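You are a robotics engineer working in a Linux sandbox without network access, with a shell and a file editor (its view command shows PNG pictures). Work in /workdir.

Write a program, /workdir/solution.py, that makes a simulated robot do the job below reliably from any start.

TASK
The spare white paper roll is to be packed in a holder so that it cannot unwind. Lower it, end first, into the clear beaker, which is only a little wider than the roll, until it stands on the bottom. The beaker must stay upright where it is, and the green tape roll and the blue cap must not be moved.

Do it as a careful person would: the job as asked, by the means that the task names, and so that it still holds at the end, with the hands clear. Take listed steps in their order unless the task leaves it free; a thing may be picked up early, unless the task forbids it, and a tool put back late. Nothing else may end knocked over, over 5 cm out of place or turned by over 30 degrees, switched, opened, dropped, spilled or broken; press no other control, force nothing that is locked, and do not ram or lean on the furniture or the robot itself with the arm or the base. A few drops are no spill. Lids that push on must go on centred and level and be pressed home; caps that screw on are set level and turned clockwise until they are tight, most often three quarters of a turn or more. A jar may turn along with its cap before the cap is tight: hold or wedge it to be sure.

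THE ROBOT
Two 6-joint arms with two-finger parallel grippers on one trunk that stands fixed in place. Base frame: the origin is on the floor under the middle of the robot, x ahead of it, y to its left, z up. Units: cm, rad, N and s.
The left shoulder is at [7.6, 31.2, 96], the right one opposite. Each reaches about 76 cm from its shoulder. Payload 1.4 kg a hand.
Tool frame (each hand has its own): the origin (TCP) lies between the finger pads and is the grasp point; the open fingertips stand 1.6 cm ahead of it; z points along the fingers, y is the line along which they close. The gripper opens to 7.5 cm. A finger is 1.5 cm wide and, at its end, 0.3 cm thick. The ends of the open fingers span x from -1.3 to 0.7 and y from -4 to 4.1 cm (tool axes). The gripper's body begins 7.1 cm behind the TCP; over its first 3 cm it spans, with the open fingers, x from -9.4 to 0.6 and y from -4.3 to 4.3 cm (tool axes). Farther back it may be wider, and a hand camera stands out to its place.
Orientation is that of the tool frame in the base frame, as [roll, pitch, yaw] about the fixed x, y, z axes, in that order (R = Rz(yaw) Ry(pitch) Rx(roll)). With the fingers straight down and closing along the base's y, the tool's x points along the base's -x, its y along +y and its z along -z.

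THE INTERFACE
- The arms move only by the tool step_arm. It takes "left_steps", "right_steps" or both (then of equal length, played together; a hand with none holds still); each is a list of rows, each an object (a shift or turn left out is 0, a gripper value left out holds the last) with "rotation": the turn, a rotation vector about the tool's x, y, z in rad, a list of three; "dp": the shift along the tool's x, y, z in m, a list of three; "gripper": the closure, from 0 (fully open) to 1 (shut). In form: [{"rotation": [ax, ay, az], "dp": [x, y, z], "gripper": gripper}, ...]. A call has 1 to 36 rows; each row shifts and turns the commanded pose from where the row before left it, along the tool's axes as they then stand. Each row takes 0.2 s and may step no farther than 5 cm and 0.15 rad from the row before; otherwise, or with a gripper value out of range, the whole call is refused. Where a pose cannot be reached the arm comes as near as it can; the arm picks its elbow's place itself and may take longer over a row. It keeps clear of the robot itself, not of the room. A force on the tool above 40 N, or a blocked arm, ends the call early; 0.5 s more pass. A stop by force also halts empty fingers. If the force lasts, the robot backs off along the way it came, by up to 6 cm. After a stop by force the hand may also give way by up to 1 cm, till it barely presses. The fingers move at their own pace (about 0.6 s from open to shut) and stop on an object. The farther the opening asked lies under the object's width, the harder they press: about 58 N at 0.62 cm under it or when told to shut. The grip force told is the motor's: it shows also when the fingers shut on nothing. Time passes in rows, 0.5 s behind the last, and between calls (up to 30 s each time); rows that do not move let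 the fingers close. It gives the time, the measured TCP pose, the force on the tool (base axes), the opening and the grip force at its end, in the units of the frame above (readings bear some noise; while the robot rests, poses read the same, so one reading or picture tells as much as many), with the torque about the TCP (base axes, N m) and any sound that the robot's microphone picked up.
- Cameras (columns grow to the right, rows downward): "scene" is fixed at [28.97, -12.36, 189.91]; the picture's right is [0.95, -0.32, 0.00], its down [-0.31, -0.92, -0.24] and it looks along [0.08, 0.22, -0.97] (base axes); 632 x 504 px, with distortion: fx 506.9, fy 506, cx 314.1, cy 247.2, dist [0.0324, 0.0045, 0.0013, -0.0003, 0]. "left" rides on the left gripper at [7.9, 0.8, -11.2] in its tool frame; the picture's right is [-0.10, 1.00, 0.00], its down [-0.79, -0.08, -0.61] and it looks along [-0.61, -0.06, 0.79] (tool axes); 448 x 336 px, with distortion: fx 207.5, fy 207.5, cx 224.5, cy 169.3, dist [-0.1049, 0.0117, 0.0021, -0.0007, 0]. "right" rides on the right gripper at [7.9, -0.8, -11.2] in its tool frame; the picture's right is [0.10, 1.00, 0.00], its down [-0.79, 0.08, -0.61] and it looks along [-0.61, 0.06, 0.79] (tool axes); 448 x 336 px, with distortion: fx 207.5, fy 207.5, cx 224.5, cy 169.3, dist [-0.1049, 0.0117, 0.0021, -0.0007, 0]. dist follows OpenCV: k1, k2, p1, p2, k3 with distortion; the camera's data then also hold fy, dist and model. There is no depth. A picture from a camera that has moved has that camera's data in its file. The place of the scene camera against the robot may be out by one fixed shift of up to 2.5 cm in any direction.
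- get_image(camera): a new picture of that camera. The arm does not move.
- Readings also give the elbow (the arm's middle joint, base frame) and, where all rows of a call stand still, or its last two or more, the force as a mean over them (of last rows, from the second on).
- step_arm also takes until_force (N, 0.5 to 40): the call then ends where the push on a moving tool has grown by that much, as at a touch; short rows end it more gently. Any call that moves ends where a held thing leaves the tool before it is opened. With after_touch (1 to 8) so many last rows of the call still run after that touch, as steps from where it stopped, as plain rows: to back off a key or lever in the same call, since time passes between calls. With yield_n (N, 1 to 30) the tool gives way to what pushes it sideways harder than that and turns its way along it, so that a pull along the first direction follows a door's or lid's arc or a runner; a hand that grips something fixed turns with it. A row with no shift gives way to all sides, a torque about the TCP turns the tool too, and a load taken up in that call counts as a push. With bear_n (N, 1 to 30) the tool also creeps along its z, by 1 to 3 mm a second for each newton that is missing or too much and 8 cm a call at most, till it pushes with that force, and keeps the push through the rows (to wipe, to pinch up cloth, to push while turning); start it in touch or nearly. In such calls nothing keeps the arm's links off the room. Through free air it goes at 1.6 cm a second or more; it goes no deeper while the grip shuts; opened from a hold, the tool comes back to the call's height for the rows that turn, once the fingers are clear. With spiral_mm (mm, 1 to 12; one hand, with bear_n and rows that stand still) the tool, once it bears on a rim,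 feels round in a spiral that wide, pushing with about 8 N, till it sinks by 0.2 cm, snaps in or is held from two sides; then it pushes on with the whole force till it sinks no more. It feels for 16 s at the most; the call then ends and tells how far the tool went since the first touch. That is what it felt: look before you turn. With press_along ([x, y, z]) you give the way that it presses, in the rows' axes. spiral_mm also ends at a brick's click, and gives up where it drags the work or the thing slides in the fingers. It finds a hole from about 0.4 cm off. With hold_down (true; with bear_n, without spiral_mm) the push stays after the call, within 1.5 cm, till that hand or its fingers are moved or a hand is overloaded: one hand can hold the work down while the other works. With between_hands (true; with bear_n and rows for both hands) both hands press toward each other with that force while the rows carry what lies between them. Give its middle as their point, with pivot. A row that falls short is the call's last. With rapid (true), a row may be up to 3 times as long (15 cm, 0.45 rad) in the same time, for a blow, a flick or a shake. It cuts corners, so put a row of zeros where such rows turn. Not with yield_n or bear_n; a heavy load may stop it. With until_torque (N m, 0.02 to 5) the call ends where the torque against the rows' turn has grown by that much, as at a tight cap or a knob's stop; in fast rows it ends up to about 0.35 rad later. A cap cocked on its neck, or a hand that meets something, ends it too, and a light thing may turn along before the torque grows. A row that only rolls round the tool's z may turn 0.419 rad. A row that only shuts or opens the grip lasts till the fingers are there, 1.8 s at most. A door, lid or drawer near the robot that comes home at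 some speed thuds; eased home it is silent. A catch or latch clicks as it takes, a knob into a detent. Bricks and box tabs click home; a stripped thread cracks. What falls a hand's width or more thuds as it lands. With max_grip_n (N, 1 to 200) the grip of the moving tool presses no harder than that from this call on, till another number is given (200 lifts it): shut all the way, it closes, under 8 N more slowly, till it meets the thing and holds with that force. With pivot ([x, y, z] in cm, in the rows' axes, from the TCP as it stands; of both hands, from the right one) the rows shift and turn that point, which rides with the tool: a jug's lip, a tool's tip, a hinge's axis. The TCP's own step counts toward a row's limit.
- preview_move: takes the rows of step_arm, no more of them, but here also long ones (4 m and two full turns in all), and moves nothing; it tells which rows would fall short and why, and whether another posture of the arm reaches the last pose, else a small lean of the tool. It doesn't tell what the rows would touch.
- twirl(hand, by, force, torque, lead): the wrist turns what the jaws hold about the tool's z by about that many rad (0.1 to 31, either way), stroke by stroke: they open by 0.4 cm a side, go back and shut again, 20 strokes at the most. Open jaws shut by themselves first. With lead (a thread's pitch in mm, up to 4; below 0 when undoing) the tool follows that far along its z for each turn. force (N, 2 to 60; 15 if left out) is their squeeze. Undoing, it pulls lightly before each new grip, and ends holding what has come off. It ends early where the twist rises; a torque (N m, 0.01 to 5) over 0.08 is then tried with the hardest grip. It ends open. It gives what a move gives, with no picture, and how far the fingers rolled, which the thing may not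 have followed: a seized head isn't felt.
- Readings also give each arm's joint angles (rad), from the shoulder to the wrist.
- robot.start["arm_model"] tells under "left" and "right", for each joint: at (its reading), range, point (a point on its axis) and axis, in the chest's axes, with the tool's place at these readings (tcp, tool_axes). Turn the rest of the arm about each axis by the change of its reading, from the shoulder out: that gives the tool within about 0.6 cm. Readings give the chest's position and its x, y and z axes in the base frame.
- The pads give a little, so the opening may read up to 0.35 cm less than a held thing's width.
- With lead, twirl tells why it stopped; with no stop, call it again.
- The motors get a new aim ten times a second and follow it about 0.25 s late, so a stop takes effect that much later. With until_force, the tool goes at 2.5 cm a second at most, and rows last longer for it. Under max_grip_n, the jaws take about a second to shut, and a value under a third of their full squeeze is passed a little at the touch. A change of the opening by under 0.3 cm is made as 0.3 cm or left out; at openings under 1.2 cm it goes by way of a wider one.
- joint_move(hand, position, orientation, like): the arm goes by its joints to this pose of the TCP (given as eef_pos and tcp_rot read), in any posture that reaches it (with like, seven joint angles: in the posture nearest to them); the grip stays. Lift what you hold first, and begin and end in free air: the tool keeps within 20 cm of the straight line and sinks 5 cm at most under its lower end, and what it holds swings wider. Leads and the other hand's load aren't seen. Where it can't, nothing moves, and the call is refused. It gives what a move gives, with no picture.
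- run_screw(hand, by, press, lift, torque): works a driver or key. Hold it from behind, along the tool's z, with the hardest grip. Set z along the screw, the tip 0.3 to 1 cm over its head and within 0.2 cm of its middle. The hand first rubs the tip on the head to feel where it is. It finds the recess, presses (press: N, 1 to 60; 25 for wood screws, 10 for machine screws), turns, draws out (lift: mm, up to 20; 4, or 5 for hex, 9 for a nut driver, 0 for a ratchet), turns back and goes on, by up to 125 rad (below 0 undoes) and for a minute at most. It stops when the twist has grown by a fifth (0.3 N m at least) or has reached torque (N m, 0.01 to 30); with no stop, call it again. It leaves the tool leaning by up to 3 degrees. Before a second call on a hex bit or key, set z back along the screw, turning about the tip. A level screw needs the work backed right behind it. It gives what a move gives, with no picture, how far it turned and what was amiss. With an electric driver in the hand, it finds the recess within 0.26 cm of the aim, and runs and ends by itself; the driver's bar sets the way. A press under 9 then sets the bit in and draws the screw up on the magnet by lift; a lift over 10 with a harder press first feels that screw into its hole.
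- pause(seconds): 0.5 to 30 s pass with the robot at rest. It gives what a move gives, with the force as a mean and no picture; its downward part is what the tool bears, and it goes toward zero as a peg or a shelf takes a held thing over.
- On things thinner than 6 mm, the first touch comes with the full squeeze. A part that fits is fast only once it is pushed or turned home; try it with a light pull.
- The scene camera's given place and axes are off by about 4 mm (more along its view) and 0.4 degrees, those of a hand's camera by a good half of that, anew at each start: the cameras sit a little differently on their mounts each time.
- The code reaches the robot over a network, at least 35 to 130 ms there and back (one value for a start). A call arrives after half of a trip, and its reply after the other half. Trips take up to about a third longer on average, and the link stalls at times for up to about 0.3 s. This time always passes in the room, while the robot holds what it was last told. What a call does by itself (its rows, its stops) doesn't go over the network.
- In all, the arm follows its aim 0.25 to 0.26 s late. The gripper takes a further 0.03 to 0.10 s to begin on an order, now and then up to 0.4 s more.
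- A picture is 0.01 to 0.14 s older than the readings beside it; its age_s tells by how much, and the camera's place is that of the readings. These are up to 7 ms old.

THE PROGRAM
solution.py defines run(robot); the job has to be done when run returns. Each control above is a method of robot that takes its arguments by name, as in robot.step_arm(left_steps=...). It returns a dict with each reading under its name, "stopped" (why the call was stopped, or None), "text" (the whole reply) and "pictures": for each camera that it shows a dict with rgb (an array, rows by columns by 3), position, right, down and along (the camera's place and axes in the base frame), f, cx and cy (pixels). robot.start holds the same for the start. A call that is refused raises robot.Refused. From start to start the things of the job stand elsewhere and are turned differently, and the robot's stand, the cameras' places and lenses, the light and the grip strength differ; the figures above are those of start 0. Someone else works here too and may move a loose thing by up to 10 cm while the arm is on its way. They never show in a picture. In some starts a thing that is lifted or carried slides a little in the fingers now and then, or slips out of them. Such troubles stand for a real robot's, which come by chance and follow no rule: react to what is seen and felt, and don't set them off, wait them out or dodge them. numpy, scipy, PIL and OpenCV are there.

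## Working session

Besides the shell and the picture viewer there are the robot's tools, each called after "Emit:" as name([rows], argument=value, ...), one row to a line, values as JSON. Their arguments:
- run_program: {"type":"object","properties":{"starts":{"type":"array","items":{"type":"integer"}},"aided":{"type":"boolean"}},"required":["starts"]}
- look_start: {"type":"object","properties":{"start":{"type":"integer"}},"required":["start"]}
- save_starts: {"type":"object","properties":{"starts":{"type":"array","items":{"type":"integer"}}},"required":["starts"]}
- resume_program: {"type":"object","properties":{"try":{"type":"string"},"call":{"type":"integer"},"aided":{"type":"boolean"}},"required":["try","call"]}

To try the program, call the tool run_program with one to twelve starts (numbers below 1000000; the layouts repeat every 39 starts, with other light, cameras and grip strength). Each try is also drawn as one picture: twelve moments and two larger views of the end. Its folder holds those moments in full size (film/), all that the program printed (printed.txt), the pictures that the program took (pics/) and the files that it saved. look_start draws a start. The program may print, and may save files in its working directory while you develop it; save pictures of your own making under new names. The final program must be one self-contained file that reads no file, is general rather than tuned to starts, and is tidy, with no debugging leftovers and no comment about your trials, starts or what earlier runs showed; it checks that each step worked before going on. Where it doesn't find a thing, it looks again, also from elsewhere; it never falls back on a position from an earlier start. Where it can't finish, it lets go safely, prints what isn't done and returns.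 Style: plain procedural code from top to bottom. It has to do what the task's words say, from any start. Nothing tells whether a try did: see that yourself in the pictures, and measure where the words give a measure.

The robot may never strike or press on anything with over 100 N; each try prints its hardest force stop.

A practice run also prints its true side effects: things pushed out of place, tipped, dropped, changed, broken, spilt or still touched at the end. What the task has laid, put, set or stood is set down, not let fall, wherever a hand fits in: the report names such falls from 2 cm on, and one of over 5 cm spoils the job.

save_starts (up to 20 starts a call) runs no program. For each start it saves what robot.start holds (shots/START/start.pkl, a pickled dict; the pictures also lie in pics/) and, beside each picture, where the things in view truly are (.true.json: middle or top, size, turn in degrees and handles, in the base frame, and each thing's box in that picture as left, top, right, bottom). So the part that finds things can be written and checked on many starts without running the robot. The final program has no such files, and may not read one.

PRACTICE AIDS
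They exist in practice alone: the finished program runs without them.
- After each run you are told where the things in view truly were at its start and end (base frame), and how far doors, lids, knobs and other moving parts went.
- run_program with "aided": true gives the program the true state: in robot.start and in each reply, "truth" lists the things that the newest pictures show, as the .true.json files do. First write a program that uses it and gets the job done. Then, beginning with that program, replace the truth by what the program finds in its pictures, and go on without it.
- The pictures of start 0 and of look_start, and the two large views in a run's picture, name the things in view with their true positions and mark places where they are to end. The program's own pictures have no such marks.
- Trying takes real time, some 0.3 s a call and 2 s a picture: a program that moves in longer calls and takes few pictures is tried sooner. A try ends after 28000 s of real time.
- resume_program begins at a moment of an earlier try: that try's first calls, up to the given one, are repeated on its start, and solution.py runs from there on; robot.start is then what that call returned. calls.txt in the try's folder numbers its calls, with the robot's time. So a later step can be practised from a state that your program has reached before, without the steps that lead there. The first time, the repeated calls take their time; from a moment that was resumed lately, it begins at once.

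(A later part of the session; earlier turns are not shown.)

```bash
cd /workdir; cat dev/q28.py; echo ------; cat dev/q29.py
```

```text
import sys; sys.path.insert(0,'.')
from core import *
from scipy.optimize import differential_evolution, minimize
from q21 import mk
np.set_printoptions(precision=2, suppress=True, linewidth=220)
G,T=mk(1,0),mk(-1,0)
def J(arm,p,a): return inverse_kinematics(p-arm['root'],a)
def body(arm,q):
    p,a=forward_kinematics(q); p=p+arm['root']; B=np.column_stack([p+HAND_BALLS[:,:3]@a.T,HAND_BALLS[:,3]])
    o=np.array([np.cos(q[0]),np.sin(q[0]),0]);el=arm['root']+o*(2+UPPER_ARM*np.sin(q[1]))+UP*UPPER_ARM*np.cos(q[1]);f=q[1]+q[2]-ELBOW_STRAIGHT
    w=el+FOREARM*(o*np.sin(f)+UP*np.cos(f));w2=p-a@WRIST_TO_TCP
    return np.vstack([B]+[[*(el+(w-el)*t),4.5] for t in(0,.33,.66,1)]+[[*w2,4.5]])
def gap(A,B):return (np.linalg.norm(A[:,None,:3]-B[:,:3],axis=-1)-A[:,3,None]-B[:,3]).min()
def restq(arm):
    out=np.array([28,10*arm['side'],0]);return J(arm,arm['root']+out+18*UP,hand_axes(UP,unit(out),55))
def hold(g): h=planned_hold(g); return h[0],h[1]*np.sign(g[0])
def room(q): 
    r=np.minimum(q-LOWEST,HIGHEST-q); r[2]=min(r[2],q[2]-1.1); return r
def qs(c,axis,fw,tw,GG,TG):
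    A=[];B=[]
    for gg in GG:
        h=hold(gg); ax=basis(-axis,turn(axis,tw)@-fw)@basis(h[1],UP).T; gp=c-ax@h[0]; A.append((J(G,gp,ax),J(G,gp-6.5*ax[:,2],ax)))
    for tg in TG:
        p,a=grip_pose(c,axis,fw,tg); B.append((J(T,p,a),J(T,p+2*axis-6*a[:,2],a)))
    return A,B
def decode(x,base):
    c,axis,fw,tw=base; R=Rotation.from_rotvec(x[3:6]).as_matrix(); axis=R@unit(np.array(axis)); fw=basis(axis,R@np.array(fw))[:,0]
    return np.array(c)+x[:3],axis,fw,tw+x[6]
def cost(x,base,GG,TG,minx):
    P=decode(x,base); A,B=qs(*P,GG,TG)
    r=min(min(room(a).min(),room(b).min()+.08) for a,b in A+B)
    low=min((body(arm,q)[:,2]-body(arm,q)[:,3]).min() for arm,S in((G,A[:1]+A[-1:]),(T,B[:1]+B[-1:])) for _,q in S)
    return -r+.1*max(104-low,0)+.004*max(P[0][2]-112,0)+.05*max(minx-P[0][0],0)
def report(P,GG,TG):
    print(P); A,B=qs(*P,GG,TG); ts=np.linspace(0,1,30); R=np.array([[*P[0],3.6]])
    for g,(a,b) in zip(GG,A): print('  giver',g,a,b,'low %.1f'%(body(G,b)[:,2]-body(G,b)[:,3]).min(),'gap at',[round(float(gap(body(G,a),body(T,t[0]))),1) for t in B],'leaving',[round(float(min(gap(body(G,b+(restq(G)-b)*s),np.vstack([body(T,t[0]),R])) for s in ts)),1) for t in B])
    for g,(a,b) in zip(TG,B): print('  taker',g,a,b,'low %.1f'%(body(T,b)[:,2]-body(T,b)[:,3]).min(),'coming',[round(float(min(gap(body(T,b+(restq(T)-b)*s),np.vstack([body(G,t[0]),R])) for s in ts)),1) for t in A])
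if __name__=="__main__":
    GG=((56,2.5,.2),(50,2.5,.2),(43,2.2,.2),(36,1.7,.2)); TG=((2,1.05,-.3),(20,1.2,.2),(34,1.2,.2),PASSING_GRIP)
    report(decode(np.zeros(7),FACE_TO_FACE),GG,TG)
    for tw,minx in ((0.01,44),(0.01,36),(20,44)):
        r=differential_evolution(cost,[(-20,3),(-15,15),(-8,10)]+[(-.8,.8)]*3+[(-tw,tw)],args=(FACE_TO_FACE,GG,TG,minx),popsize=8,maxiter=70,seed=1,polish=False)
        print(r.fun); report(decode(r.x,FACE_TO_FACE),GG,TG)
------
from q28 import *
if sys.argv[1]=='f':
    GG=((56,2.5,.2),(50,2.5,.2),(43,2.2,.2),(36,1.7,.2)); TG=((2,1.05,-.3),(20,1.2,.2),(34,1.2,.2),PASSING_GRIP)
    for tw,minx in ((10,48),(10,51)):
        r=differential_evolution(cost,[(-10,3),(-10,15),(-8,10)]+[(-.8,.8)]*3+[(-tw,tw)],args=(FACE_TO_FACE,GG,TG,minx),popsize=8,maxiter=80,seed=1,polish=False)
        print(r.fun); report(decode(r.x,FACE_TO_FACE),GG,TG)
else:
    GG=((34,1.7,.2),(10,1.2,.2),(-25,3.1,1.2),(-45,3.1,1.2)); TG=(PASSING_GRIP,)
    report(decode(np.zeros(7),CROSSWISE),GG,TG)
    for tw,minx in ((10,48),(10,44)):
        r=differential_evolution(cost,[(-10,3),(-25,10),(-8,10)]+[(-.8,.8)]*3+[(-tw,tw)],args=(CROSSWISE,GG,TG,minx),popsize=8,maxiter=80,seed=1,polish=False)
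        print(r.fun); report(decode(r.x,CROSSWISE),GG,TG)
```

```bash
cd /workdir && wc dev/core.py && cat dev/core.py | sed -n 1,420p
```

```text
  928  5658 42763 dev/core.py
"""Lower the paper roll, end first, into the beaker.

Lengths are in cm, the hand's pitch (below level) in degrees, joint angles in rad.
"""
from itertools import product

import cv2
import numpy as np
from scipy.optimize import least_squares
from scipy.spatial.transform import Rotation

UP = np.array([0.0, 0.0, 1.0])

# The things of the job.
BENCH_Z = 90.0
ROLL_R, ROLL_H = 2.75, 5.7
BEAKER_R, RIM_Z, FLOOR_Z = 3.45, BENCH_Z + 9.5, BENCH_Z + 0.4

# The arm: link lengths, joint limits and the angle by which friction holds each joint back.
ROOT, REACH = np.array([6.0, 30.0, 96.0]), 82
UPPER_ARM, FOREARM, WRIST, ELBOW_STRAIGHT = 26.4, 25.22, 7.4, 0.2402
WRIST_TO_TCP = np.array([4.4, 0.0, 16.63])
LOWEST = np.array([-2.0, -1.53, 0.4, -1.53, -1.53, -2.05])
HIGHEST = np.array([2.0, 2.05, 3.05, 1.53, 1.53, 2.05])
FRICTION = np.array([5, 11, 5.5, 5, 4, 5]) / 1000
CLOSE_ENOUGH = np.array([1.5, 1.2, 2, 3, 5, 8]) / 1000
SWING_PLAY = 0.0027
# The turns of the joints that bend the elbow and keep the hand on its line.
BENDING = np.array([0, -0.49, 1, -0.51, 0, 0])
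# How far the true arm may lie from its readings: in each joint, at the tool with the hand pointing down,
# and as a whole against the scene camera.
ERROR_SPREAD = np.array([0.006, 0.008, 0.006, 0.05, 0.04, 0.05, 0.2, 0.25, 0.2, 1.3, 1.3])
HAND_DOWN, HAND_DOWN_TCP = np.array([0, 0.14, 2.06, 0.94, 0, 0]), np.array([24.4, 0.0, -7.35])

# The hand, in the tool frame: the fingertips' corner, an open finger's outline, and balls round its parts.
TIP = np.array([0.55, 0.0, 1.6])
FINGER_EDGES = [[(0.55, 4.13, 1.4), (0.83, 4.34, -1.2), (1.02, 4.85, -3.0), (1.18, 5.33, -4.6)],
                [(-0.94, 3.75, 1.2), (-3.2, 3.75, -2.0)]]
FINGER_UNDERSIDE = np.array([TIP, (0.8, 0.0, -0.8)])
HAND_BALLS = np.array([(0, y * s, z, r) for s in (-1, 1) for y, z, r in
                       ((3.9, 1, 0.8), (4.2, -2, 1.3), (4.8, -5.5, 1.6), (2, -8, 1.5))]
                      + [(5, 0, -14, 2), (-4.4, 0, -19, 4), (8.3, 0, -12, 2.2)])

# The fingers don't fit into the beaker beside the roll, so they hold it by its very end and stop just over the rim.
END_GRIP, RIM_GAP, WIDEST_GAP = 1.2, 0.4, 2.4
CARRYING_GRIPS = [(50, 2.5, 0.2), (45, 2.5, 0.2), (41, 2.2, 0.2), (37, 1.7, 0.2), (32, 1.7, 0.2), (26, 1.5, 0.2)]
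PASSING_GRIP = (42, 2.2, 0.2)
# Where the left hand passes the roll on: its centre, its free end, the taker's direction and the giver's turn round it.
FACE_TO_FACE = (50, -1, 112.5), (0.7, -0.66, -0.28), (0.6, 0.75, -0.28), 0
CROSSWISE = (50, 20, 113), (-0.02, -0.99, 0.11), (0.93, 0.02, 0.37), 110
# The bench's extent in x and y, as a whole and in patches that a hand's camera takes in.
BENCH = (35, 95), (-40, 56)
PATCHES = [((x, x + 15), (y, y + 15)) for y in (-8, 6, 20, -22, 34) for x in (58, 44, 72)]
CLEAR_Z = RIM_Z + 3
BLURS = (2.2, 1.2, 0.6)
ATTEMPTS = 8


def unit(v):
    return v / np.linalg.norm(v, axis=-1, keepdims=True)


def turn(axis, degrees):
    return Rotation.from_rotvec(axis * np.radians(degrees)).as_matrix()


def basis(axis, forward):
    """Columns: forward (made square to the axis), left and the axis."""
    left = unit(np.cross(axis, forward))
    return np.column_stack([np.cross(left, axis), left, axis])


# ---------------------------------------------------------------- pictures

def make_view(picture):
    rgb = picture["rgb"].astype(np.float32)
    return {"images": {blur: cv2.GaussianBlur(rgb, (0, 0), blur) for blur in BLURS},
            "clear": np.ones(rgb.shape[:2], np.float32),
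            "position": np.array(picture["position"], float),
            "axes": np.array([picture["right"], picture["down"], picture["along"]], float),
            "focal": np.array([picture["f"], picture.get("fy", picture["f"])]),
            "centre": np.array([picture["cx"], picture["cy"]]),
            "dist": [float(k) for k in picture.get("dist", np.zeros(5))]}


def project(view, points):
    p = ((points - view["position"]) @ view["axes"].T).astype(np.float32)
    depth = np.maximum(p[..., 2], 0.1)
    x, y = np.clip(p[..., 0] / depth, -3, 3), np.clip(p[..., 1] / depth, -3, 3)
    k1, k2, p1, p2, k3 = view["dist"]
    r2 = x * x + y * y
    k = 1 + r2 * (k1 + r2 * (k2 + r2 * k3))
    u = x * k + 2 * p1 * x * y + p2 * (r2 + 2 * x * x)
    v = y * k + p1 * (r2 + 2 * y * y) + 2 * p2 * x * y
    return (np.stack([u, v], -1) * view["focal"] + view["centre"]).astype(np.float32)


def colours(view, blur, pixels):
    return cv2.remap(view["images"][blur], pixels, None, cv2.INTER_LINEAR, borderMode=cv2.BORDER_REPLICATE)


def across(view, blur, lines, offsets):
    """The colours at these offsets from each piece of the lines, and whether that piece is in sight."""
    pixels = project(view, lines)
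    middle, along = (pixels[:, 1:] + pixels[:, :-1]) / 2, pixels[:, 1:] - pixels[:, :-1]
    normal = along[..., ::-1] * np.float32([1, -1]) / (np.linalg.norm(along, axis=-1, keepdims=True) + 1e-6)
    seen = cv2.remap(view["clear"], middle, None, cv2.INTER_LINEAR)
    return [colours(view, blur, middle + np.float32(offset) * normal) for offset in offsets], seen


def strength(contrast):
    return np.log1p(np.maximum(contrast, 0) / 8)


def difference(a, b):
    return np.sqrt(((a - b) ** 2).mean(-1))


def edge(view, blur, lines):
    """How well each line runs along an edge of the picture, rather than beside one."""
    c, seen = across(view, blur, lines, np.array([-3, -1, 1, 3]) * (blur + 0.3))
    before, on, after = (strength(difference(a, b)) for a, b in zip(c, c[1:]))
    return ((on - 0.5 * np.maximum(before, after)) * seen).mean(1)


def facing_camera(view, centres, axes):
    """Directions toward and across the line of sight, square to each axis, and the camera's rise and distance."""
    to_camera = view["position"] - centres
    rise = (to_camera * axes).sum(-1, keepdims=True)
    flat = to_camera - rise * axes + 1e-6
    return unit(flat), np.cross(axes, unit(flat)), rise, np.linalg.norm(flat, axis=-1, keepdims=True)


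def ring(centres, near, side, radius, angles):
    angles = angles[..., None]
    return centres[:, None] + radius * (np.cos(angles) * near[:, None] + np.sin(angles) * side[:, None])


def nearer_end(view, centres, axes):
    """The middle of the roll's end that is nearer to the camera, and the sine of the angle at which that is seen."""
    _, _, rise, away = facing_camera(view, centres, axes)
    return centres + np.sign(rise) * axes * ROLL_H / 2, np.sin(np.arctan2(np.abs(rise) - ROLL_H / 2, away))[:, 0]


def outline_score(view, blur, centres, axes):
    """How well the picture fits the roll's outline and its plain, pale wall at each of these poses."""
    near, side, _, away = facing_camera(view, centres, axes)
    top, facing = nearer_end(view, centres, axes)
    half, t = np.arccos(np.minimum(ROLL_R / away, 0.999)), np.linspace(-1, 1, 17)
    top_near, foot = (ring(end, near, side, ROLL_R, half * t) for end in (top, 2 * centres - top))
    top_outer = np.where(facing[:, None, None] > 0, ring(top, near, side, ROLL_R, np.pi + (np.pi - half) * t), top_near)
    s = np.linspace(0, 1, 17)[:, None]
    sides = sum(edge(view, blur, top_near[:, k, None] * s + foot[:, k, None] * (1 - s)) for k in (0, -1))
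    face, wall = np.clip(facing / 0.1, 0, 1), np.clip((1 - facing ** 2) / 0.3, 0.1, 1)
    outline = edge(view, blur, top_outer) + 0.4 * face * edge(view, blur, top_near) + edge(view, blur, foot)

    s = np.linspace(0.15, 0.85, 7)[:, None, None]
    grid = top_near[:, None, 3:-3:2] * s + foot[:, None, 3:-3:2] * (1 - s)
    c = colours(view, blur, project(view, grid.reshape(len(centres), -1, 3))).reshape(grid.shape)
    rough = strength(difference(2 * c[:, 1:-1], c[:, 2:] + c[:, :-2]) - 6).mean((1, 2))
    tint = (1 - c.min(-1) / (c.max(-1) + 10)).mean((1, 2))
    return (outline + wall * sides) / (2 + 2 * wall) - wall * (0.6 * rough + 2 * np.maximum(tint - 0.35, 0))


def roll_score(view, blur, centres, axes):
    """The same, and whether its end is white round a dark core: from afar, that tells it from other things."""
    near, side, _, _ = facing_camera(view, centres, axes)
    top, facing = nearer_end(view, centres, axes)
    angles = np.linspace(0, 2 * np.pi, 10, endpoint=False)[None]
    paper = colours(view, blur, project(view, ring(top, near, side, 1.8, angles))).min((1, 2))
    core = colours(view, blur, project(view, top[:, None])).mean((1, 2))
    hole = np.clip(1 - core / (paper + 10), 0, 0.6) * np.clip(facing / 0.4, 0, 1)
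    return outline_score(view, blur, centres, axes) + hole


def beaker_score(view, blur, centres, axes):
    """How much the picture looks like the beaker with its rim, a dark line, at each of these poses."""
    near, side, rise, away = facing_camera(view, centres, axes)
    rim = ring(centres, near, side, BEAKER_R, np.linspace(-np.pi, np.pi, 49)[None])
    (a, on, b), seen = across(view, blur, rim, np.array([-1, 0, 1]) * (1.2 + 1.3 * blur))
    dark = np.minimum(a.mean(-1), b.mean(-1)) - on.mean(-1)
    line = strength(dark) + 0.5 * strength(np.minimum(difference(a, on), difference(b, on)))
    ends = ring(centres, near, side, BEAKER_R, np.arccos(np.minimum(BEAKER_R / away, 0.999)) * [-1, 1])
    down = np.linspace(0.8, 8.5, 17)[:, None] * axes[:, None]
    wall = np.clip((0.7 - np.sin(np.arctan2(rise, away))[:, 0] ** 2) / 0.4, 0, 1)
    return ((line * seen + 0.5 * (1 - seen)).mean(1)
            + 0.25 * wall * sum(edge(view, blur, ends[:, k, None] - down) for k in (0, 1)))


def best_fit(score, spread, tries):
    """The numbers within about +-spread that score best, found on ever sharper pictures, and their score."""
    rng = np.random.default_rng(0)
    spread = np.array(spread, float)

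    def rated(blur, x):
        return score(blur, x) - 0.05 * ((x / spread) ** 2).sum(1) - (np.abs(x) > 1.3 * spread).any(1)

    x = np.zeros((1, len(spread)))
    for blur, width, size, rounds in zip(BLURS, (np.inf, 0.7, 0.25), (200, 100, 60), (10, 20, 35)):
        scatter = rng.triangular(-1.3, 0, 1.3, (tries, len(spread))) * np.minimum(spread, width)
        x = np.vstack([x, x[rng.integers(len(x), size=tries)] + scatter])
        s = np.concatenate([rated(blur, part) for part in np.array_split(x, len(x) // 2000 + 1)])
        keep = np.argsort(-s)[:size]
        x, s = x[keep], s[keep]
        for _ in range(rounds):
            lead = np.argsort(-s)[rng.integers(size // 3, size=size)]
            a, b = rng.integers(size, size=(2, size))
            pull, stride = rng.uniform(0, 0.8, (size, 1)), rng.uniform(0.1, 0.7, (size, 1))
            trial = x + pull * (x[lead] - x) + stride * (x[a] - x[b])
            t = rated(blur, trial)
            x[t > s], s[t > s] = trial[t > s], t[t > s]
    return x[s.argmax()], s.max()


def fit_pose(score, view, centre, axis, shift, lean, tries=3000):
    """The centre, axis and score of the best fit near the given pose."""
    leans = basis(axis, UP + [0.01, 0.0, 0.0]).T[:2]

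    def poses(x):
        return centre + x[:, :3], unit(axis + x[:, 3:] @ leans)

    spread = [*np.broadcast_to(shift, 3), *np.broadcast_to(lean, 2)]
    x, best = best_fit(lambda blur, x: score(view, blur, *poses(x)), spread, tries)
    centres, axes = poses(x[None])
    return centres[0], axes[0], best


def scan_bench(kind, view, patch, doubt):
    """The centre, axis and score of the best fit in a patch of the bench, for a camera placed with this much doubt."""
    x, y = np.meshgrid(*(np.arange(low, high, kind["step"]) for low, high in patch))
    spots = np.stack([x, y, np.full(x.shape, kind["z"])], -1)[np.hypot(x - ROOT[0], np.abs(y) - ROOT[1]) < REACH]
    parts = np.array_split(spots, len(spots) // 2000 + 1)
    s = np.array([np.concatenate([kind["score"](view, BLURS[1], part, np.tile(axis, (len(part), 1))) for part in parts])
                  for axis in kind["axes"]])
    fits = []
    for _ in range(8):
        k, i = np.unravel_index(s.argmax(), s.shape)
        s[:, np.linalg.norm(spots - spots[i], axis=1) < 4] = -np.inf
        lean = [0.05 * doubt, 0.05 * doubt + 0.3 * (len(kind["axes"]) > 1)]
        fits.append(fit_pose(kind["score"], view, spots[i], kind["axes"][k], np.add([0.8, 0.8, 0], doubt), lean, 1000))
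    return max(fits, key=lambda fit: fit[2])


def clutter(view, spots):
    """How far from plain the bench looks within 4 cm of these spots."""
    disc = [(x, y, 0) for x in np.linspace(-4, 4, 15) for y in np.linspace(-4, 4, 15) if np.hypot(x, y) <= 4]
    c = colours(view, BLURS[1], project(view, np.array(spots)[:, None] * [1, 1, 0] + (BENCH_Z + 1) * UP + disc))
    return difference(c, np.median(c, axis=1, keepdims=True)).max() / (np.median(c) + 20)


def hide_roll(view, centre, axis):
    """Take what the roll covers out of sight."""
    forward, left, _ = basis(axis, view["axes"][0]).T
    ends = centre + np.outer([-0.5, 0.5], axis * ROLL_H)
    points = ring(ends, forward[None], left[None], ROLL_R, np.linspace(0, 2 * np.pi, 40)[None])
    cv2.fillConvexPoly(view["clear"], cv2.convexHull(project(view, points).reshape(-1, 2).round().astype(np.int32)), 0)
    view["clear"] = cv2.erode(view["clear"], np.ones((5, 5)))


# ---------------------------------------------------------------- the arm

def forward_kinematics(q):
    """The tool's position, from the arm's root, and its axes."""
    fore, hand = q[1] + q[2] - ELBOW_STRAIGHT, q[1] + q[2] + q[3]
    out = 2 + UPPER_ARM * np.sin(q[1]) + FOREARM * np.sin(fore) + WRIST * np.sin(hand)
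    up = UPPER_ARM * np.cos(q[1]) + FOREARM * np.cos(fore) + WRIST * np.cos(hand)
    axes = (Rotation.from_euler("ZY", [q[0], hand]) * Rotation.from_euler("XZ", [-q[4], q[5]])).as_matrix()
    return [out * np.cos(q[0]), out * np.sin(q[0]), up] + axes @ WRIST_TO_TCP, axes


def inverse_kinematics(position, axes):
    """The joint angles for such a pose; out of reach, the elbow comes out straight."""
    wrist = position - axes @ WRIST_TO_TCP
    swing = np.arctan2(wrist[1], wrist[0])
    local = Rotation.from_euler("z", -swing).as_matrix() @ axes
    hand = np.pi / 2 + np.arctan2(-local[2, 2], local[0, 2])
    under = np.array([np.cos(hand), 0, -np.sin(hand)])
    out, up = np.hypot(wrist[0], wrist[1]) - 2 - WRIST * np.sin(hand), wrist[2] - WRIST * np.cos(hand)
    bend = np.arccos(np.clip((out ** 2 + up ** 2 - UPPER_ARM ** 2 - FOREARM ** 2) / (2 * UPPER_ARM * FOREARM), -1, 1))
    shoulder = np.arctan2(out, up) - np.arctan2(FOREARM * np.sin(bend), UPPER_ARM + FOREARM * np.cos(bend))
    elbow = bend + ELBOW_STRAIGHT
    return np.array([swing, shoulder, elbow, hand - shoulder - elbow, np.arcsin(np.clip(local[1, 2], -1, 1)),
                     np.arctan2(-under @ local[:, 1], under @ local[:, 0])])


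def set_errors(arm, errors):
    """Note the arm's errors. Those of the wrist come with a drift that cancels them where the hand points down."""
    arm["errors"], arm["origin"] = errors[:6], arm["root"] + [*errors[9:11], 0]
    arm["drift"] = errors[6:9] + HAND_DOWN_TCP - forward_kinematics(HAND_DOWN + errors[:6])[0]


def split_drift(arm, q):
    """The drift along the line from the shoulder to the wrist, and the rest of it."""
    slope = q[1] + (q[2] - ELBOW_STRAIGHT) / 2
    line = np.array([np.sin(slope) * np.cos(q[0]), np.sin(slope) * np.sin(q[0]), np.cos(slope)])
    return arm["drift"] @ line, arm["drift"] - (arm["drift"] @ line) * line


def extra_bend(elbow, stretch):
    """By how much the elbow is bent more than it reads, with such a drift along the arm."""
    lever = (UPPER_ARM + FOREARM) / 2 * np.sin((elbow - ELBOW_STRAIGHT) / 2)
    return -stretch * lever / (lever ** 2 + 1.5 ** 2)


def pose_at(arm, q):
    """The tool's true pose at these joint readings."""
    stretch, shift = split_drift(arm, q)
    position, axes = forward_kinematics(q + arm["errors"] + extra_bend(q[2], stretch) * BENDING)
    return arm["origin"] + shift + position, axes


def joints_for(arm, position, axes):
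    """The joint readings at which the tool truly has this pose, or comes nearest to it."""
    stretch, shift = split_drift(arm, inverse_kinematics(position - arm["origin"] - arm["drift"], axes))
    q = inverse_kinematics(position - arm["origin"] - shift, axes) - arm["errors"]
    readings = np.linspace(np.pi, LOWEST[2], 200)
    elbows = np.maximum(readings + extra_bend(readings, stretch), ELBOW_STRAIGHT + 0.06)
    straightest = elbows.argmin()
    return q + (np.interp(q[2], elbows[straightest::-1], readings[straightest::-1]) - q[2]) * BENDING


def reachable(arm, position, axes, room=0.08):
    q = joints_for(arm, position, axes)
    return np.minimum(q - LOWEST, HIGHEST - q).min() > room and np.linalg.norm(pose_at(arm, q)[0] - position) < 0.04


def outward(arm, point):
    return unit((point - arm["origin"] - arm["drift"]) * [1, 1, 0])


def reading(arm, name):
    return np.array(arm["reply"][f"{arm['name']}_{name}"], float)


def joints(arm):
    r, side = reading(arm, "joint angles"), arm["side"]
    return np.array([arm["slack"] - side * r[0], r[1], r[3], r[4], side * (r[5] - np.pi / 2), -side * r[6]])


def tool_pose(arm):
    return pose_at(arm, joints(arm))


def to_tool(arm, centre, axis):
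    position, axes = tool_pose(arm)
    return axes.T @ (centre - position), axes.T @ axis


def from_tool(arm, centre, axis):
    position, axes = tool_pose(arm)
    return position + axes @ centre, axes @ axis


def lowest_point(arm, position, axes):
    """The height of the lowest part of the hand or of the roll in it."""
    balls = np.vstack([HAND_BALLS, [*arm["held"][0], 3.5]]) if arm["held"] else HAND_BALLS
    return position[2] + (balls[:, :3] @ axes[2] - balls[:, 3]).min()


def play(arm, rows):
    for first in range(0, len(rows), 36):
        before = joints(arm)[0]
        arm["reply"] = arm["robot"].step_arm(**{arm["name"] + "_steps": rows[first:first + 36]})
        arm["slack"] = np.clip(arm["slack"] + before - joints(arm)[0], -SWING_PLAY, SWING_PLAY)
        if arm["reply"]["stopped"]:
            arm["aim"] = joints(arm)
            raise RuntimeError(f"the {arm['name']} arm was stopped: {arm['reply']['stopped']}")


def move_joints(arm, goal):
    """Go smoothly to these joint angles, aiming past them by the present sag and by each joint's friction."""
    way = np.sign(goal - joints(arm)) * (np.abs(goal - joints(arm)) > CLOSE_ENOUGH)
    aim = np.clip(np.where(way, goal + arm["sag"] + way * FRICTION, arm["aim"]), LOWEST, HIGHEST)
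    change = aim - arm["aim"]
    size = np.abs(change) @ [42, 36, 26, 18, 18, 18]
    t = np.linspace(0, 1, 3 + int(max(np.sqrt(size), 0.6 * size)))
    path = [forward_kinematics(arm["aim"] + change * share) for share in t * t * (3 - 2 * t)]
    rows = [{"dp": (a.T @ (q - p) / 100).tolist(), "rotation": Rotation.from_matrix(a.T @ b).as_rotvec().tolist()}
            for (p, a), (q, b) in zip(path, path[1:])]
    arm["aim"] = aim
    play(arm, rows)
    missed = aim - way * FRICTION - arm["sag"] - joints(arm)
    # A nearly straight elbow hardly moves the tool, so its misses say nothing about the sag.
    missed -= np.clip((0.9 - goal[2]) / 0.3, 0, 1) * missed[2] * BENDING
    arm["sag"] = np.clip(arm["sag"] + 0.6 * np.abs(way) * missed, -0.06, 0.06)


def move(arm, position, axes):
    move_joints(arm, joints_for(arm, position, axes))


def travel(arm, position, axes):
    """Go a long way, keeping well over the things on the bench."""
    middle = (joints(arm) + joints_for(arm, position, axes)) / 2
    while lowest_point(arm, *pose_at(arm, middle)) < CLEAR_Z + 3:
        middle[1] -= 0.02
    move_joints(arm, middle)
    move(arm, position, axes)


def settle(arm, position, axes, within):
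    """Move, and correct until the hand is there; give up soon if something holds it off."""
    for tried, allowed in enumerate((np.inf, 1.2, 0.8, 0.6, 0.5, 0.45)):
        move(arm, position, axes)
        missed = (np.abs(tool_pose(arm)[0] - position) - within).max()
        if missed < 0.03 * tried:
            return
        if missed > allowed:
            raise RuntimeError(f"the {arm['name']} hand doesn't get to its place")


def rise_clear(arm):
    """Raise the arm at its shoulder until the hand and its load are over the things on the bench."""
    q = joints(arm)
    while lowest_point(arm, *pose_at(arm, q)) < CLEAR_Z:
        q[1] -= 0.01
    move_joints(arm, q)


def set_opening(arm, width):
```

```bash
cd /workdir && sed -n 420,930p dev/core.py
```

```text
def set_opening(arm, width):
    play(arm, [{"gripper": float(np.clip(1 - width / 7.5, 0, 1))}, {}])


def hand_axes(axis, forward, pitch):
    """The tool's axes when it points forward, pitched down from the plane square to the axis."""
    return basis(axis, forward) @ turn(np.array([0.0, 1.0, 0.0]), 90 + pitch)


def rest(arm):
    """Keep the arm back, out of the other one's way and of the scene camera's view."""
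    out = np.array([28, 10 * arm["side"], 0])
    position = arm["root"] + out + 18 * UP
    if np.linalg.norm(tool_pose(arm)[0] - position) > 4:
        travel(arm, position, hand_axes(UP, unit(out), 55))


def take_aim(arm):
    """Make the arm's aim known, by sending it to where it is."""
    position, angles = reading(arm, "eef_pos"), reading(arm, "tcp_rot")
    arm["reply"] = arm["robot"].joint_move(hand=arm["name"], position=position.tolist(), orientation=angles.tolist(),
                                           like=reading(arm, "joint angles").tolist())
    arm["aim"] = inverse_kinematics(position - arm["root"], Rotation.from_euler("xyz", angles).as_matrix())
    arm["sag"] = np.zeros(6)


def wake(robot, name, side):
    """Raise an arm clear of the bench and return what is known about it."""
    arm = {"robot": robot, "name": name, "side": side, "root": ROOT * [1, side, 1],
           "reply": robot.start, "sightings": [], "slack": 0.0, "held": None}
    set_errors(arm, 0 * ERROR_SPREAD)
    position, axes = tool_pose(arm)
    view = make_view(robot.start["pictures"][name])
    arm["camera"] = axes.T @ (view["position"] - position), view["axes"] @ axes
    rise = max(100.5 - position[2], 0)
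    count = int(rise / 2.5) + 1
    play(arm, [{"dp": (axes.T @ UP * rise / count / 100).tolist(), "gripper": 0}] * count)
    take_aim(arm)
    move(arm, position * [1, 1, 0] + 113 * UP, hand_axes(UP, outward(arm, position), 60))
    rest(arm)
    calibrate_camera(arm)
    return arm


# ---------------------------------------------------------------- looking

def scene_view(arms):
    for arm in arms:
        rest(arm)
    return make_view(arms[0]["robot"].get_image(camera="scene")["pictures"]["scene"])


def hand_view(arm, picture=None):
    """A picture from the hand's camera, placed in the tool frame."""
    view = make_view(picture or arm["robot"].get_image(camera=arm["name"])["pictures"][arm["name"]])
    view["position"], view["axes"] = arm["camera"]
    return view


def calibrate_camera(arm):
    """Find where the camera sits on its mount from the outline of the open fingers."""
    views = [hand_view(arm, arm["robot"].start["pictures"][arm["name"]]), hand_view(arm)]
    lines = np.array([[np.interp(np.linspace(0, len(corners) - 1, 25), range(len(corners)), k)
                       for k in np.transpose(corners)] for corners in FINGER_EDGES]).transpose(0, 2, 1)
    lines = np.concatenate([lines, lines * [1, -1, 1]])

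    def score(blur, x):
        return np.mean([edge(view, blur, line - x[:, None]) for view in views for line in lines], 0)

    arm["camera"] = arm["camera"][0] + best_fit(score, [0.7, 0.7, 0.7], 1000)[0], arm["camera"][1]


def calibrate_arm(arm):
    """Find the arm's errors and the things' places that agree best with all that its camera has seen."""
    things = list({thing["name"]: thing for thing, *_ in arm["sightings"]}.values())
    spread = np.concatenate([ERROR_SPREAD, np.repeat([thing["doubt"] for thing in things], 2)])

    def misfit(x):
        set_errors(arm, x * spread)
        parts = [x]
        for thing, shift in zip(things, (x * spread)[len(ERROR_SPREAD):].reshape(-1, 2)):
            thing["centre"] = thing["found"] + [*shift, 0]
        for thing, q, centre, axis in arm["sightings"]:
            position, axes = pose_at(arm, q)
            off, ray = axes.T @ (thing["centre"] - position) - centre, centre - arm["camera"][0]
            distance, along = np.linalg.norm(ray), off @ unit(ray)
            parts += [np.arcsinh(part) for part in ((off - along * unit(ray)) / (0.06 + 0.003 * distance),
                                                    [along / (0.0006 * distance ** 2)], (axes @ axis)[:2] / 0.02)]
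        return np.concatenate(parts)

    misfit(least_squares(misfit, 0 * spread).x)


def grips_roll(arm):
    return 4.8 < reading(arm, "gripper_width") < 5.8


def check_held(arm):
    """Measure how the roll lies in the fingers; return the view, with the roll hidden."""
    if not grips_roll(arm):
        raise RuntimeError("the roll isn't in the fingers")
    view = hand_view(arm)
    centre, axis, score = fit_pose(outline_score, view, arm["held"][0] * [1, 0, 1], unit(arm["held"][1] * [1, 0, 1]),
                                   [1.2, 0.1, 1.2], [0.2, 0.015])
    if score < 0.25:
        raise RuntimeError("the roll can't be seen in the fingers")
    arm["held"] = centre, axis
    hide_roll(view, centre, axis)
    return view


def sight(arm, thing, shift, least):
    """Look for a thing near its place, and say whether it is there. One that stands calibrates the arm."""
    view = check_held(arm) if arm["held"] else hand_view(arm)
    expected = to_tool(arm, thing["centre"], thing["axis"])
    lean = 0.03 * shift + (0 if thing["stands"] else 0.06)
    centre, axis, score = fit_pose(thing["score"], view, *expected, shift, lean, int(2000 * (1 + shift)))
    if score < least or np.abs(centre - expected[0]).max() > 1.27 * shift:
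        return False
    if thing["stands"]:
        arm["sightings"].append((thing, joints(arm), centre, axis))
        calibrate_arm(arm)
    else:
        thing["centre"], axis = from_tool(arm, centre, axis)
        thing["axis"] = unit(2 * thing["axis"] + axis)
    return True


def go_and_view(arm, target, spin, nearest=20):
    """Bring the camera, with the wrist turned by spin, to where it sees the target from well above, if it can."""
    place, camera_axes = arm["camera"]
    ray = unit(np.array([-0.5 * np.sign(spin), -0.4, 1])) @ camera_axes
    for distance in range(nearest, 60, 2):
        for pitch in range(55, 0, -5):
            position = target
            for _ in range(4):
                axes = hand_axes(UP, outward(arm, position), pitch) @ turn(UP, spin)
                position = target - axes @ (place + distance * ray)
            if (reachable(arm, position, axes, 0.25) and lowest_point(arm, position, axes) > CLEAR_Z + 1
                    and 0.45 < -axes[2] @ ray < 0.8):
                rest(arm["other"])
                travel(arm, position, axes)
                return True
    return False


def survey(arm, thing, shifts=(5, 2.5)):
    """Look at a thing from one side after another; say whether it was seen within each of these shifts of its place."""
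    seen, before = 0, list(arm["sightings"])
    for spin in (70, -70, 85, -85):
        if go_and_view(arm, thing["centre"], spin) and sight(arm, thing, shifts[seen], thing["plain_to_hand"]):
            seen += 1
        if seen == len(shifts):
            return True
    arm["sightings"] = before
    calibrate_arm(arm)
    return False


def take_bearings(arm, beaker):
    """Calibrate an arm on the beaker, unless that has been done."""
    if beaker and not arm["sightings"]:
        survey(arm, beaker)


def nearer_first(arms, place):
    return sorted(arms, key=lambda arm: np.linalg.norm(place[:2] - arm["root"][:2]))


def bench_views(arms):
    """Pictures to search, each with its patch of the bench: the scene camera's first, then the hands' own."""
    for _ in range(2):
        yield scene_view(arms), BENCH
    for spin, patch in product((80, -80), PATCHES):
        middle = np.append(np.mean(patch, axis=1), BENCH_Z + 5)
        arm = nearer_first(arms, middle)[0]
        if go_and_view(arm, middle, spin, 26):
            view, (position, axes) = hand_view(arm), tool_pose(arm)
            view["position"], view["axes"] = position + axes @ view["position"], view["axes"] @ axes.T
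            yield view, patch


def locate(arms, kinds, beaker=None):
    """Find a thing on the bench and make sure of it by a close look with the nearer hand."""
    for view, patch in bench_views(arms):
        by_hand = patch != BENCH
        for kind in kinds:
            centre, axis, score = scan_bench(kind, view, patch, 2 if by_hand else 0.01)
            if score < kind["plain_to_hand" if by_hand else "plain"]:
                continue
            centre[2] = kind["z"]
            thing = {**kind, "found": centre, "centre": centre, "doubt": 3 if by_hand else kind["doubt"],
                     "axis": UP if kind["stands"] else unit(axis * [1, 1, 0])}
            arm = nearer_first(arms, centre)[0]
            take_bearings(arm, beaker)
            if survey(arm, thing):
                return thing
    raise RuntimeError(f"the {kinds[0]['name']} can't be found")


BEAKER = {"name": "beaker", "score": beaker_score, "z": RIM_Z, "axes": [UP], "stands": True,
          "step": 0.4, "plain": 0.8, "plain_to_hand": 1.5, "doubt": 0.5}
STANDING_ROLL = {"name": "roll", "score": roll_score, "z": BENCH_Z + ROLL_H / 2, "axes": [UP], "stands": True,
                 "step": 0.7, "plain": 1.55, "plain_to_hand": 1.15, "doubt": 3}
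LYING_ROLL = {**STANDING_ROLL, "z": BENCH_Z + ROLL_R, "axes": [turn(UP, yaw)[0] for yaw in range(0, 180, 20)],
              "stands": False, "plain": 1.05, "plain_to_hand": 1.0}


# ---------------------------------------------------------------- planning
# A grip is a pitch, the fingertips' depth past the roll's end, and how far they go past its axis.

def grip_pose(centre, axis, forward, grip):
    """The tool's pose for a grip on the end of the roll that the axis points to."""
    pitch, depth, past = grip
    axes = hand_axes(axis, forward, pitch)
    return centre + (ROLL_H / 2 - depth) * axis + past * basis(axis, forward)[:, 0] - axes @ TIP, axes


def grip_depth(held):
    return ROLL_H / 2 - (TIP - held[0]) @ held[1]


def grip_pitch(held):
    return np.degrees(np.arctan2(-held[1][2], -held[1][0]))


def planned_hold(grip):
    """The roll's centre and axis in the tool frame with this grip."""
    position, axes = grip_pose(np.zeros(3), UP, np.array([1.0, 0.0, 0.0]), grip)
    return -axes.T @ position, axes.T @ UP


def lowering_pose(arm, held, rim, gap):
    """The tool's pose with the fingers this far over the rim and the roll as true as the reach allows; or None."""
    forward = outward(arm, rim)
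    options = [(tilt, back) for tilt in range(-3, 17) for back in (0, 0.15, 0.3)]
    for tilt, back in sorted(options, key=lambda option: abs(option[0]) + 25 * option[1]):
        axis = turn(np.cross(UP, forward), -tilt) @ UP
        axes = basis(axis, forward) @ basis(held[1], UP).T
        foot = axes @ held[0] - ROLL_H / 2 * axis
        height = gap - (FINGER_UNDERSIDE @ axes[2]).min()
        ahead = max(-height - foot[2], 0) * np.tan(np.radians(tilt)) - back
        position = rim + ahead * forward - foot * [1, 1, 0] + height * UP
        if abs(ahead) < 0.31 and reachable(arm, position, axes) and lowest_point(arm, position, axes) > BENCH_Z:
            return position, axes
    return None


def can_lower(arm, held, rim):
    """Whether the arm gets the roll, held like this, over the beaker and well down into it."""
    return (grip_depth(held) < END_GRIP + 0.35 and grip_pitch(held) < 60
            and all(lowering_pose(arm, held, rim, gap) for gap in (6, WIDEST_GAP)))


def lowering_grips(arm, rim):
    """The grips with which the arm can lower the roll into the beaker, steepest first."""
    grips = []
    for pitch in range(42, 2, -2):
        held = planned_hold((pitch, END_GRIP, 0.2))
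        axes = basis(UP, outward(arm, rim)) @ basis(held[1], UP).T
        spare = min(pitch / 12 - 0.6, 1.2)
        if reachable(arm, rim + spare * outward(arm, rim) + ROLL_H / 2 * UP - axes @ held[0], axes):
            grips.append((pitch, END_GRIP, 0.2))
    flat = [(2, END_GRIP - 0.15, past) for past in (0.2, 0, -0.25, -0.5)]
    grips += [grip for grip in flat if lowering_pose(arm, planned_hold(grip), rim + 0.3 * outward(arm, rim), RIM_GAP)]
    return grips or [grip for grip in flat[-1:] if can_lower(arm, planned_hold(grip), rim)]


def room_from_beaker(position, axes, rim):
    points = position + HAND_BALLS[:, :3] @ axes.T - rim
    beside, above = np.hypot(points[:, 0], points[:, 1]) - BEAKER_R - 0.4, points[:, 2]
    return (np.hypot(np.maximum(beside, 0), np.maximum(above, 0)) - HAND_BALLS[:, 3]).min()


def plan_pick(arm, roll, rim, view):
    """The roll's end, the direction and the grip to pick it up with, if possible one that serves for lowering too."""
    if roll["stands"]:
        grips = [grip for grip in lowering_grips(arm, rim) if grip[0] > 36] + CARRYING_GRIPS
        ways = [(UP, turn(UP, heading) @ outward(arm, roll["centre"])) for heading in (0, -15, 15, -30, 30, -50, 50)]
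    else:
        grips = [(pitch, 3.1, 1.2) for pitch in (-25, -35, -45)]
        ways = [(end, turn(end, lean) @ -UP) for lean in (0, -15, 15) for end in (roll["axis"], -roll["axis"])]
    for room in (2.5, 1.0):
        for grip in grips:
            for axis, forward in ways:
                position, axes = grip_pose(roll["centre"], axis, forward, grip)
                path = [position + shift for shift in (0.8 * outward(arm, position), 2 * UP, -6 * axes[:, 2])]
                camera = position + axes @ arm["camera"][0]
                if (all(reachable(arm, point, axes) and room_from_beaker(point, axes, rim) > room for point in path)
                        and (camera[2] > BENCH_Z + 5.7 or clutter(view, [camera]) < 0.2)):
                    return axis, forward, grip
    return None


# ---------------------------------------------------------------- the steps

def close_in(arm, roll, forward, grip):
    """Bring the open fingers round the roll by sight and grip it."""
    for back in (6, 3, 0, 0, 0, 0):
        position, axes = grip_pose(roll["centre"], roll["axis"], forward, grip)
        settle(arm, position - back * axes[:, 2], axes, 0.1 + 0.07 * back)
        if not sight(arm, roll, 0.7 + 0.15 * back, 0.1):
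            raise RuntimeError("the roll isn't where it was expected")
        off = grip_pose(roll["centre"], roll["axis"], forward, grip)[0] - tool_pose(arm)[0]
        if np.linalg.norm(off) < 0.25 and abs(off @ roll["axis"]) < 0.15:
            break
    set_opening(arm, 6)
    set_opening(arm, 0)
    if not grips_roll(arm):
        raise RuntimeError("the fingers missed the roll")
    arm["held"] = to_tool(arm, roll["centre"], roll["axis"] * np.sign(grip[0]))


def pick(arm, roll, axis, forward, grip):
    roll["axis"], roll["score"] = axis, outline_score
    position, axes = grip_pose(roll["centre"], axis, forward, grip)
    travel(arm, position + 6 * UP - 6 * axes[:, 2], axes)
    close_in(arm, roll, forward, grip)
    rise_clear(arm)
    check_held(arm)


def hand_over(giver, taker, rim):
    """Pass the roll in the air: the other hand takes its free end, if it can with a grip for lowering."""
    facing = 35 < grip_pitch(giver["held"]) < 62
    grip = next((grip for grip in lowering_grips(taker, rim) if facing and grip[0] < 35), PASSING_GRIP)
    *place, twist = FACE_TO_FACE if facing else CROSSWISE
    centre, axis, forward = np.array(place) * [1, giver["side"], 1]
    axes = basis(-unit(axis), turn(unit(axis), twist * giver["side"]) @ -forward) @ basis(giver["held"][1], UP).T
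    rest(taker)
    travel(giver, centre - axes @ giver["held"][0], axes)
    check_held(giver)
    centre, gripped_end = from_tool(giver, *giver["held"])
    roll = {**LYING_ROLL, "score": outline_score if facing else roll_score, "centre": centre, "axis": -gripped_end}
    position, axes = grip_pose(centre, roll["axis"], forward, grip)
    travel(taker, position + 2 * axis - 6 * axes[:, 2], axes)
    try:
        if not sight(taker, roll, 3, 0.4):
            raise RuntimeError("the roll can't be seen in the other hand")
        close_in(taker, roll, forward, grip)
    except RuntimeError:
        let_go(taker)
        rest(taker)
        raise
    let_go(giver)
    rest(giver)
    check_held(taker)


def let_go(arm):
    """Open the fingers and draw them back."""
    set_opening(arm, 7.5)
    arm["held"] = None
    position, axes = tool_pose(arm)
    for back in (3, 6.5):
        move(arm, position - back * axes[:, 2], axes)


def lower_to(arm, rim, gap, within):
    pose = lowering_pose(arm, arm["held"], rim, gap)
    if pose is None:
        raise RuntimeError("the beaker is out of reach")
    settle(arm, *pose, within)


def descend(arm, rim):
    """Go down in short steps until the fingers are at the rim, or as near to it as the arm reaches."""
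    gaps = np.arange(RIM_GAP, WIDEST_GAP, 0.2)
    last = next((gap for gap in gaps if lowering_pose(arm, arm["held"], rim, gap)), WIDEST_GAP)
    for gap in np.arange(last + 0.5, ROLL_H - grip_depth(arm["held"]) + 1, 0.7)[::-1]:
        lower_to(arm, rim, gap, [0.15, 0.15, 0.45])
    lower_to(arm, rim, last, 0.15)


def insert(arm, rim):
    """Get the roll into the beaker; where it catches, lift it and try a little farther out or nearer."""
    sag, above = arm["sag"], tool_pose(arm)
    for shift in (0, 0.35, -0.35):
        try:
            return descend(arm, rim + shift * outward(arm, rim))
        except RuntimeError as trouble:
            print(f"Trouble at the beaker: {trouble}.")
            arm["sag"] = sag
            move(arm, *above)
            check_held(arm)
    raise RuntimeError("the roll doesn't go into the beaker")


def lower_in(arm, beaker):
    """Lower the roll into the beaker until the fingers are at the rim, and let it go."""
    # A nearly level hand sees the rim edge on, and only faintly.
    if grip_pitch(arm["held"]) < 20 and not survey(arm, beaker, [1.2]):
        raise RuntimeError("the beaker isn't where it was expected")
    rest(arm["other"])
    hover = lowering_pose(arm, arm["held"], beaker["centre"], 6)
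    if hover is None:
        raise RuntimeError("the beaker is out of reach")
    travel(arm, hover[0] + 1.5 * UP - 7 * outward(arm, hover[0]), hover[1])
    check_held(arm)
    lower_to(arm, beaker["centre"], ROLL_H - grip_depth(arm["held"]) + 1.4, 0.5)
    if not sight(arm, beaker, 0.9, 0.5 + grip_pitch(arm["held"]) / 70):
        raise RuntimeError("the beaker isn't where it was expected")
    insert(arm, beaker["centre"])
    set_opening(arm, 6.2)
    set_opening(arm, 4.2)
    if grips_roll(arm):
        raise RuntimeError("the roll doesn't slide down")
    arm["held"] = None
    rise_clear(arm)
    set_opening(arm, 7.5)


def check_packed(arm, beaker):
    """Make sure that the roll stands on the bottom of the upright beaker."""
    sunk = RIM_Z - FLOOR_Z - ROLL_H / 2
    for spin in (70, -70, 85):
        go_and_view(arm, beaker["centre"], spin)
        view = hand_view(arm)
        rim, axis, rim_fit = fit_pose(beaker_score, view, *to_tool(arm, beaker["centre"], UP), 1.5, 0.05)
        centre, _, roll_fit = fit_pose(roll_score, view, rim - sunk * axis, axis, 1.5, 0.1)
        if rim_fit > 0.9 and roll_fit > 0.95 and abs((rim - centre) @ axis - sunk) < 1.3:
            return
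    raise RuntimeError("the roll can't be seen on the bottom of the beaker")


def put_down(arm):
    """Set the roll down on the barest piece of the bench that the arm reaches."""
    view, (centre, axis), options = scene_view([arm, arm["other"]]), arm["held"], []
    pitch = 55 if grip_pitch(arm["held"]) > 90 else max(grip_pitch(arm["held"]), 28)
    for spot in (np.array([x, y, BENCH_Z]) for x in range(52, 72, 2) for y in range(-12, 32, 2)):
        forward = outward(arm, spot)
        axes = hand_axes(UP, forward, pitch)
        upright = abs(axes[2] @ axis)
        position = spot + (ROLL_H / 2 * upright + ROLL_R * np.sqrt(1 - upright ** 2)) * UP - axes @ centre
        if reachable(arm, position + 4 * UP, axes):
            options.append((clutter(view, [spot - back * forward for back in (-3, 3, 9, 14)]), position, axes))
    _, position, axes = min(options, key=lambda option: option[0])
    travel(arm, position + 10 * UP - 4 * outward(arm, position), axes)
    for height in (4, 1, 0, 0):
        move(arm, position + height * UP, axes)
    let_go(arm)


def withdraw(arms):
    """Take both hands clear of the bench; one that still has the roll keeps it."""
    for arm in arms:
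        play(arm, [{}])
        if not (arm["held"] and grips_roll(arm)):
            arm["held"] = None
            set_opening(arm, 7.5)
        rise_clear(arm)
        take_aim(arm)
        rest(arm)


def fetch_roll(arms, beaker):
    """Pick the roll up from the bench, unless it is in the beaker; return the arm that was used."""
    view = scene_view(arms)
    roll = locate(arms, [STANDING_ROLL, LYING_ROLL], beaker)
    near, far = nearer_first(arms, roll["found"])
    if np.linalg.norm((roll["centre"] - beaker["centre"])[:2]) < 3:
        return near
    for arm in (near, far):
        take_bearings(arm, beaker)
        plan = (arm is near or survey(arm, roll)) and plan_pick(arm, roll, beaker["centre"], view)
        if plan:
            pick(arm, roll, *plan)
            return arm
    raise RuntimeError("the roll can't be reached")


def pack_roll(arms):
    """One go at the whole job, from wherever the roll now is."""
    for arm in arms:
        arm["sightings"] = []
        calibrate_arm(arm)
    beaker = locate(arms, [BEAKER])
    arm = next((arm for arm in arms if arm["held"]), None) or fetch_roll(arms, beaker)
    take_bearings(arm, beaker)
    for _ in range(3):
        if not arm["held"] or can_lower(arm, arm["held"], beaker["centre"]):
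            break
        take_bearings(arm["other"], beaker)
        if not any(lowering_grips(hand, beaker["centre"]) for hand in arms):
            raise RuntimeError("the beaker is out of reach")
        hand_over(arm, arm["other"], beaker["centre"])
        arm = arm["other"]
    if arm["held"]:
        lower_in(arm, beaker)
    check_packed(arm, beaker)
    rest(arm)


def run(robot):
    arms = [wake(robot, "left", 1), wake(robot, "right", -1)]
    arms[0]["other"], arms[1]["other"] = arms[::-1]
    for _ in range(ATTEMPTS):
        try:
            pack_roll(arms)
            print("Done: the roll stands on the bottom of the beaker.")
            return
        except (RuntimeError, robot.Refused) as trouble:
            print(f"Trouble: {trouble}.")
            withdraw(arms)
    for arm in arms:
        if arm["held"]:
            put_down(arm)
    withdraw(arms)
    print("Not done: the roll doesn't stand in the beaker.")
```

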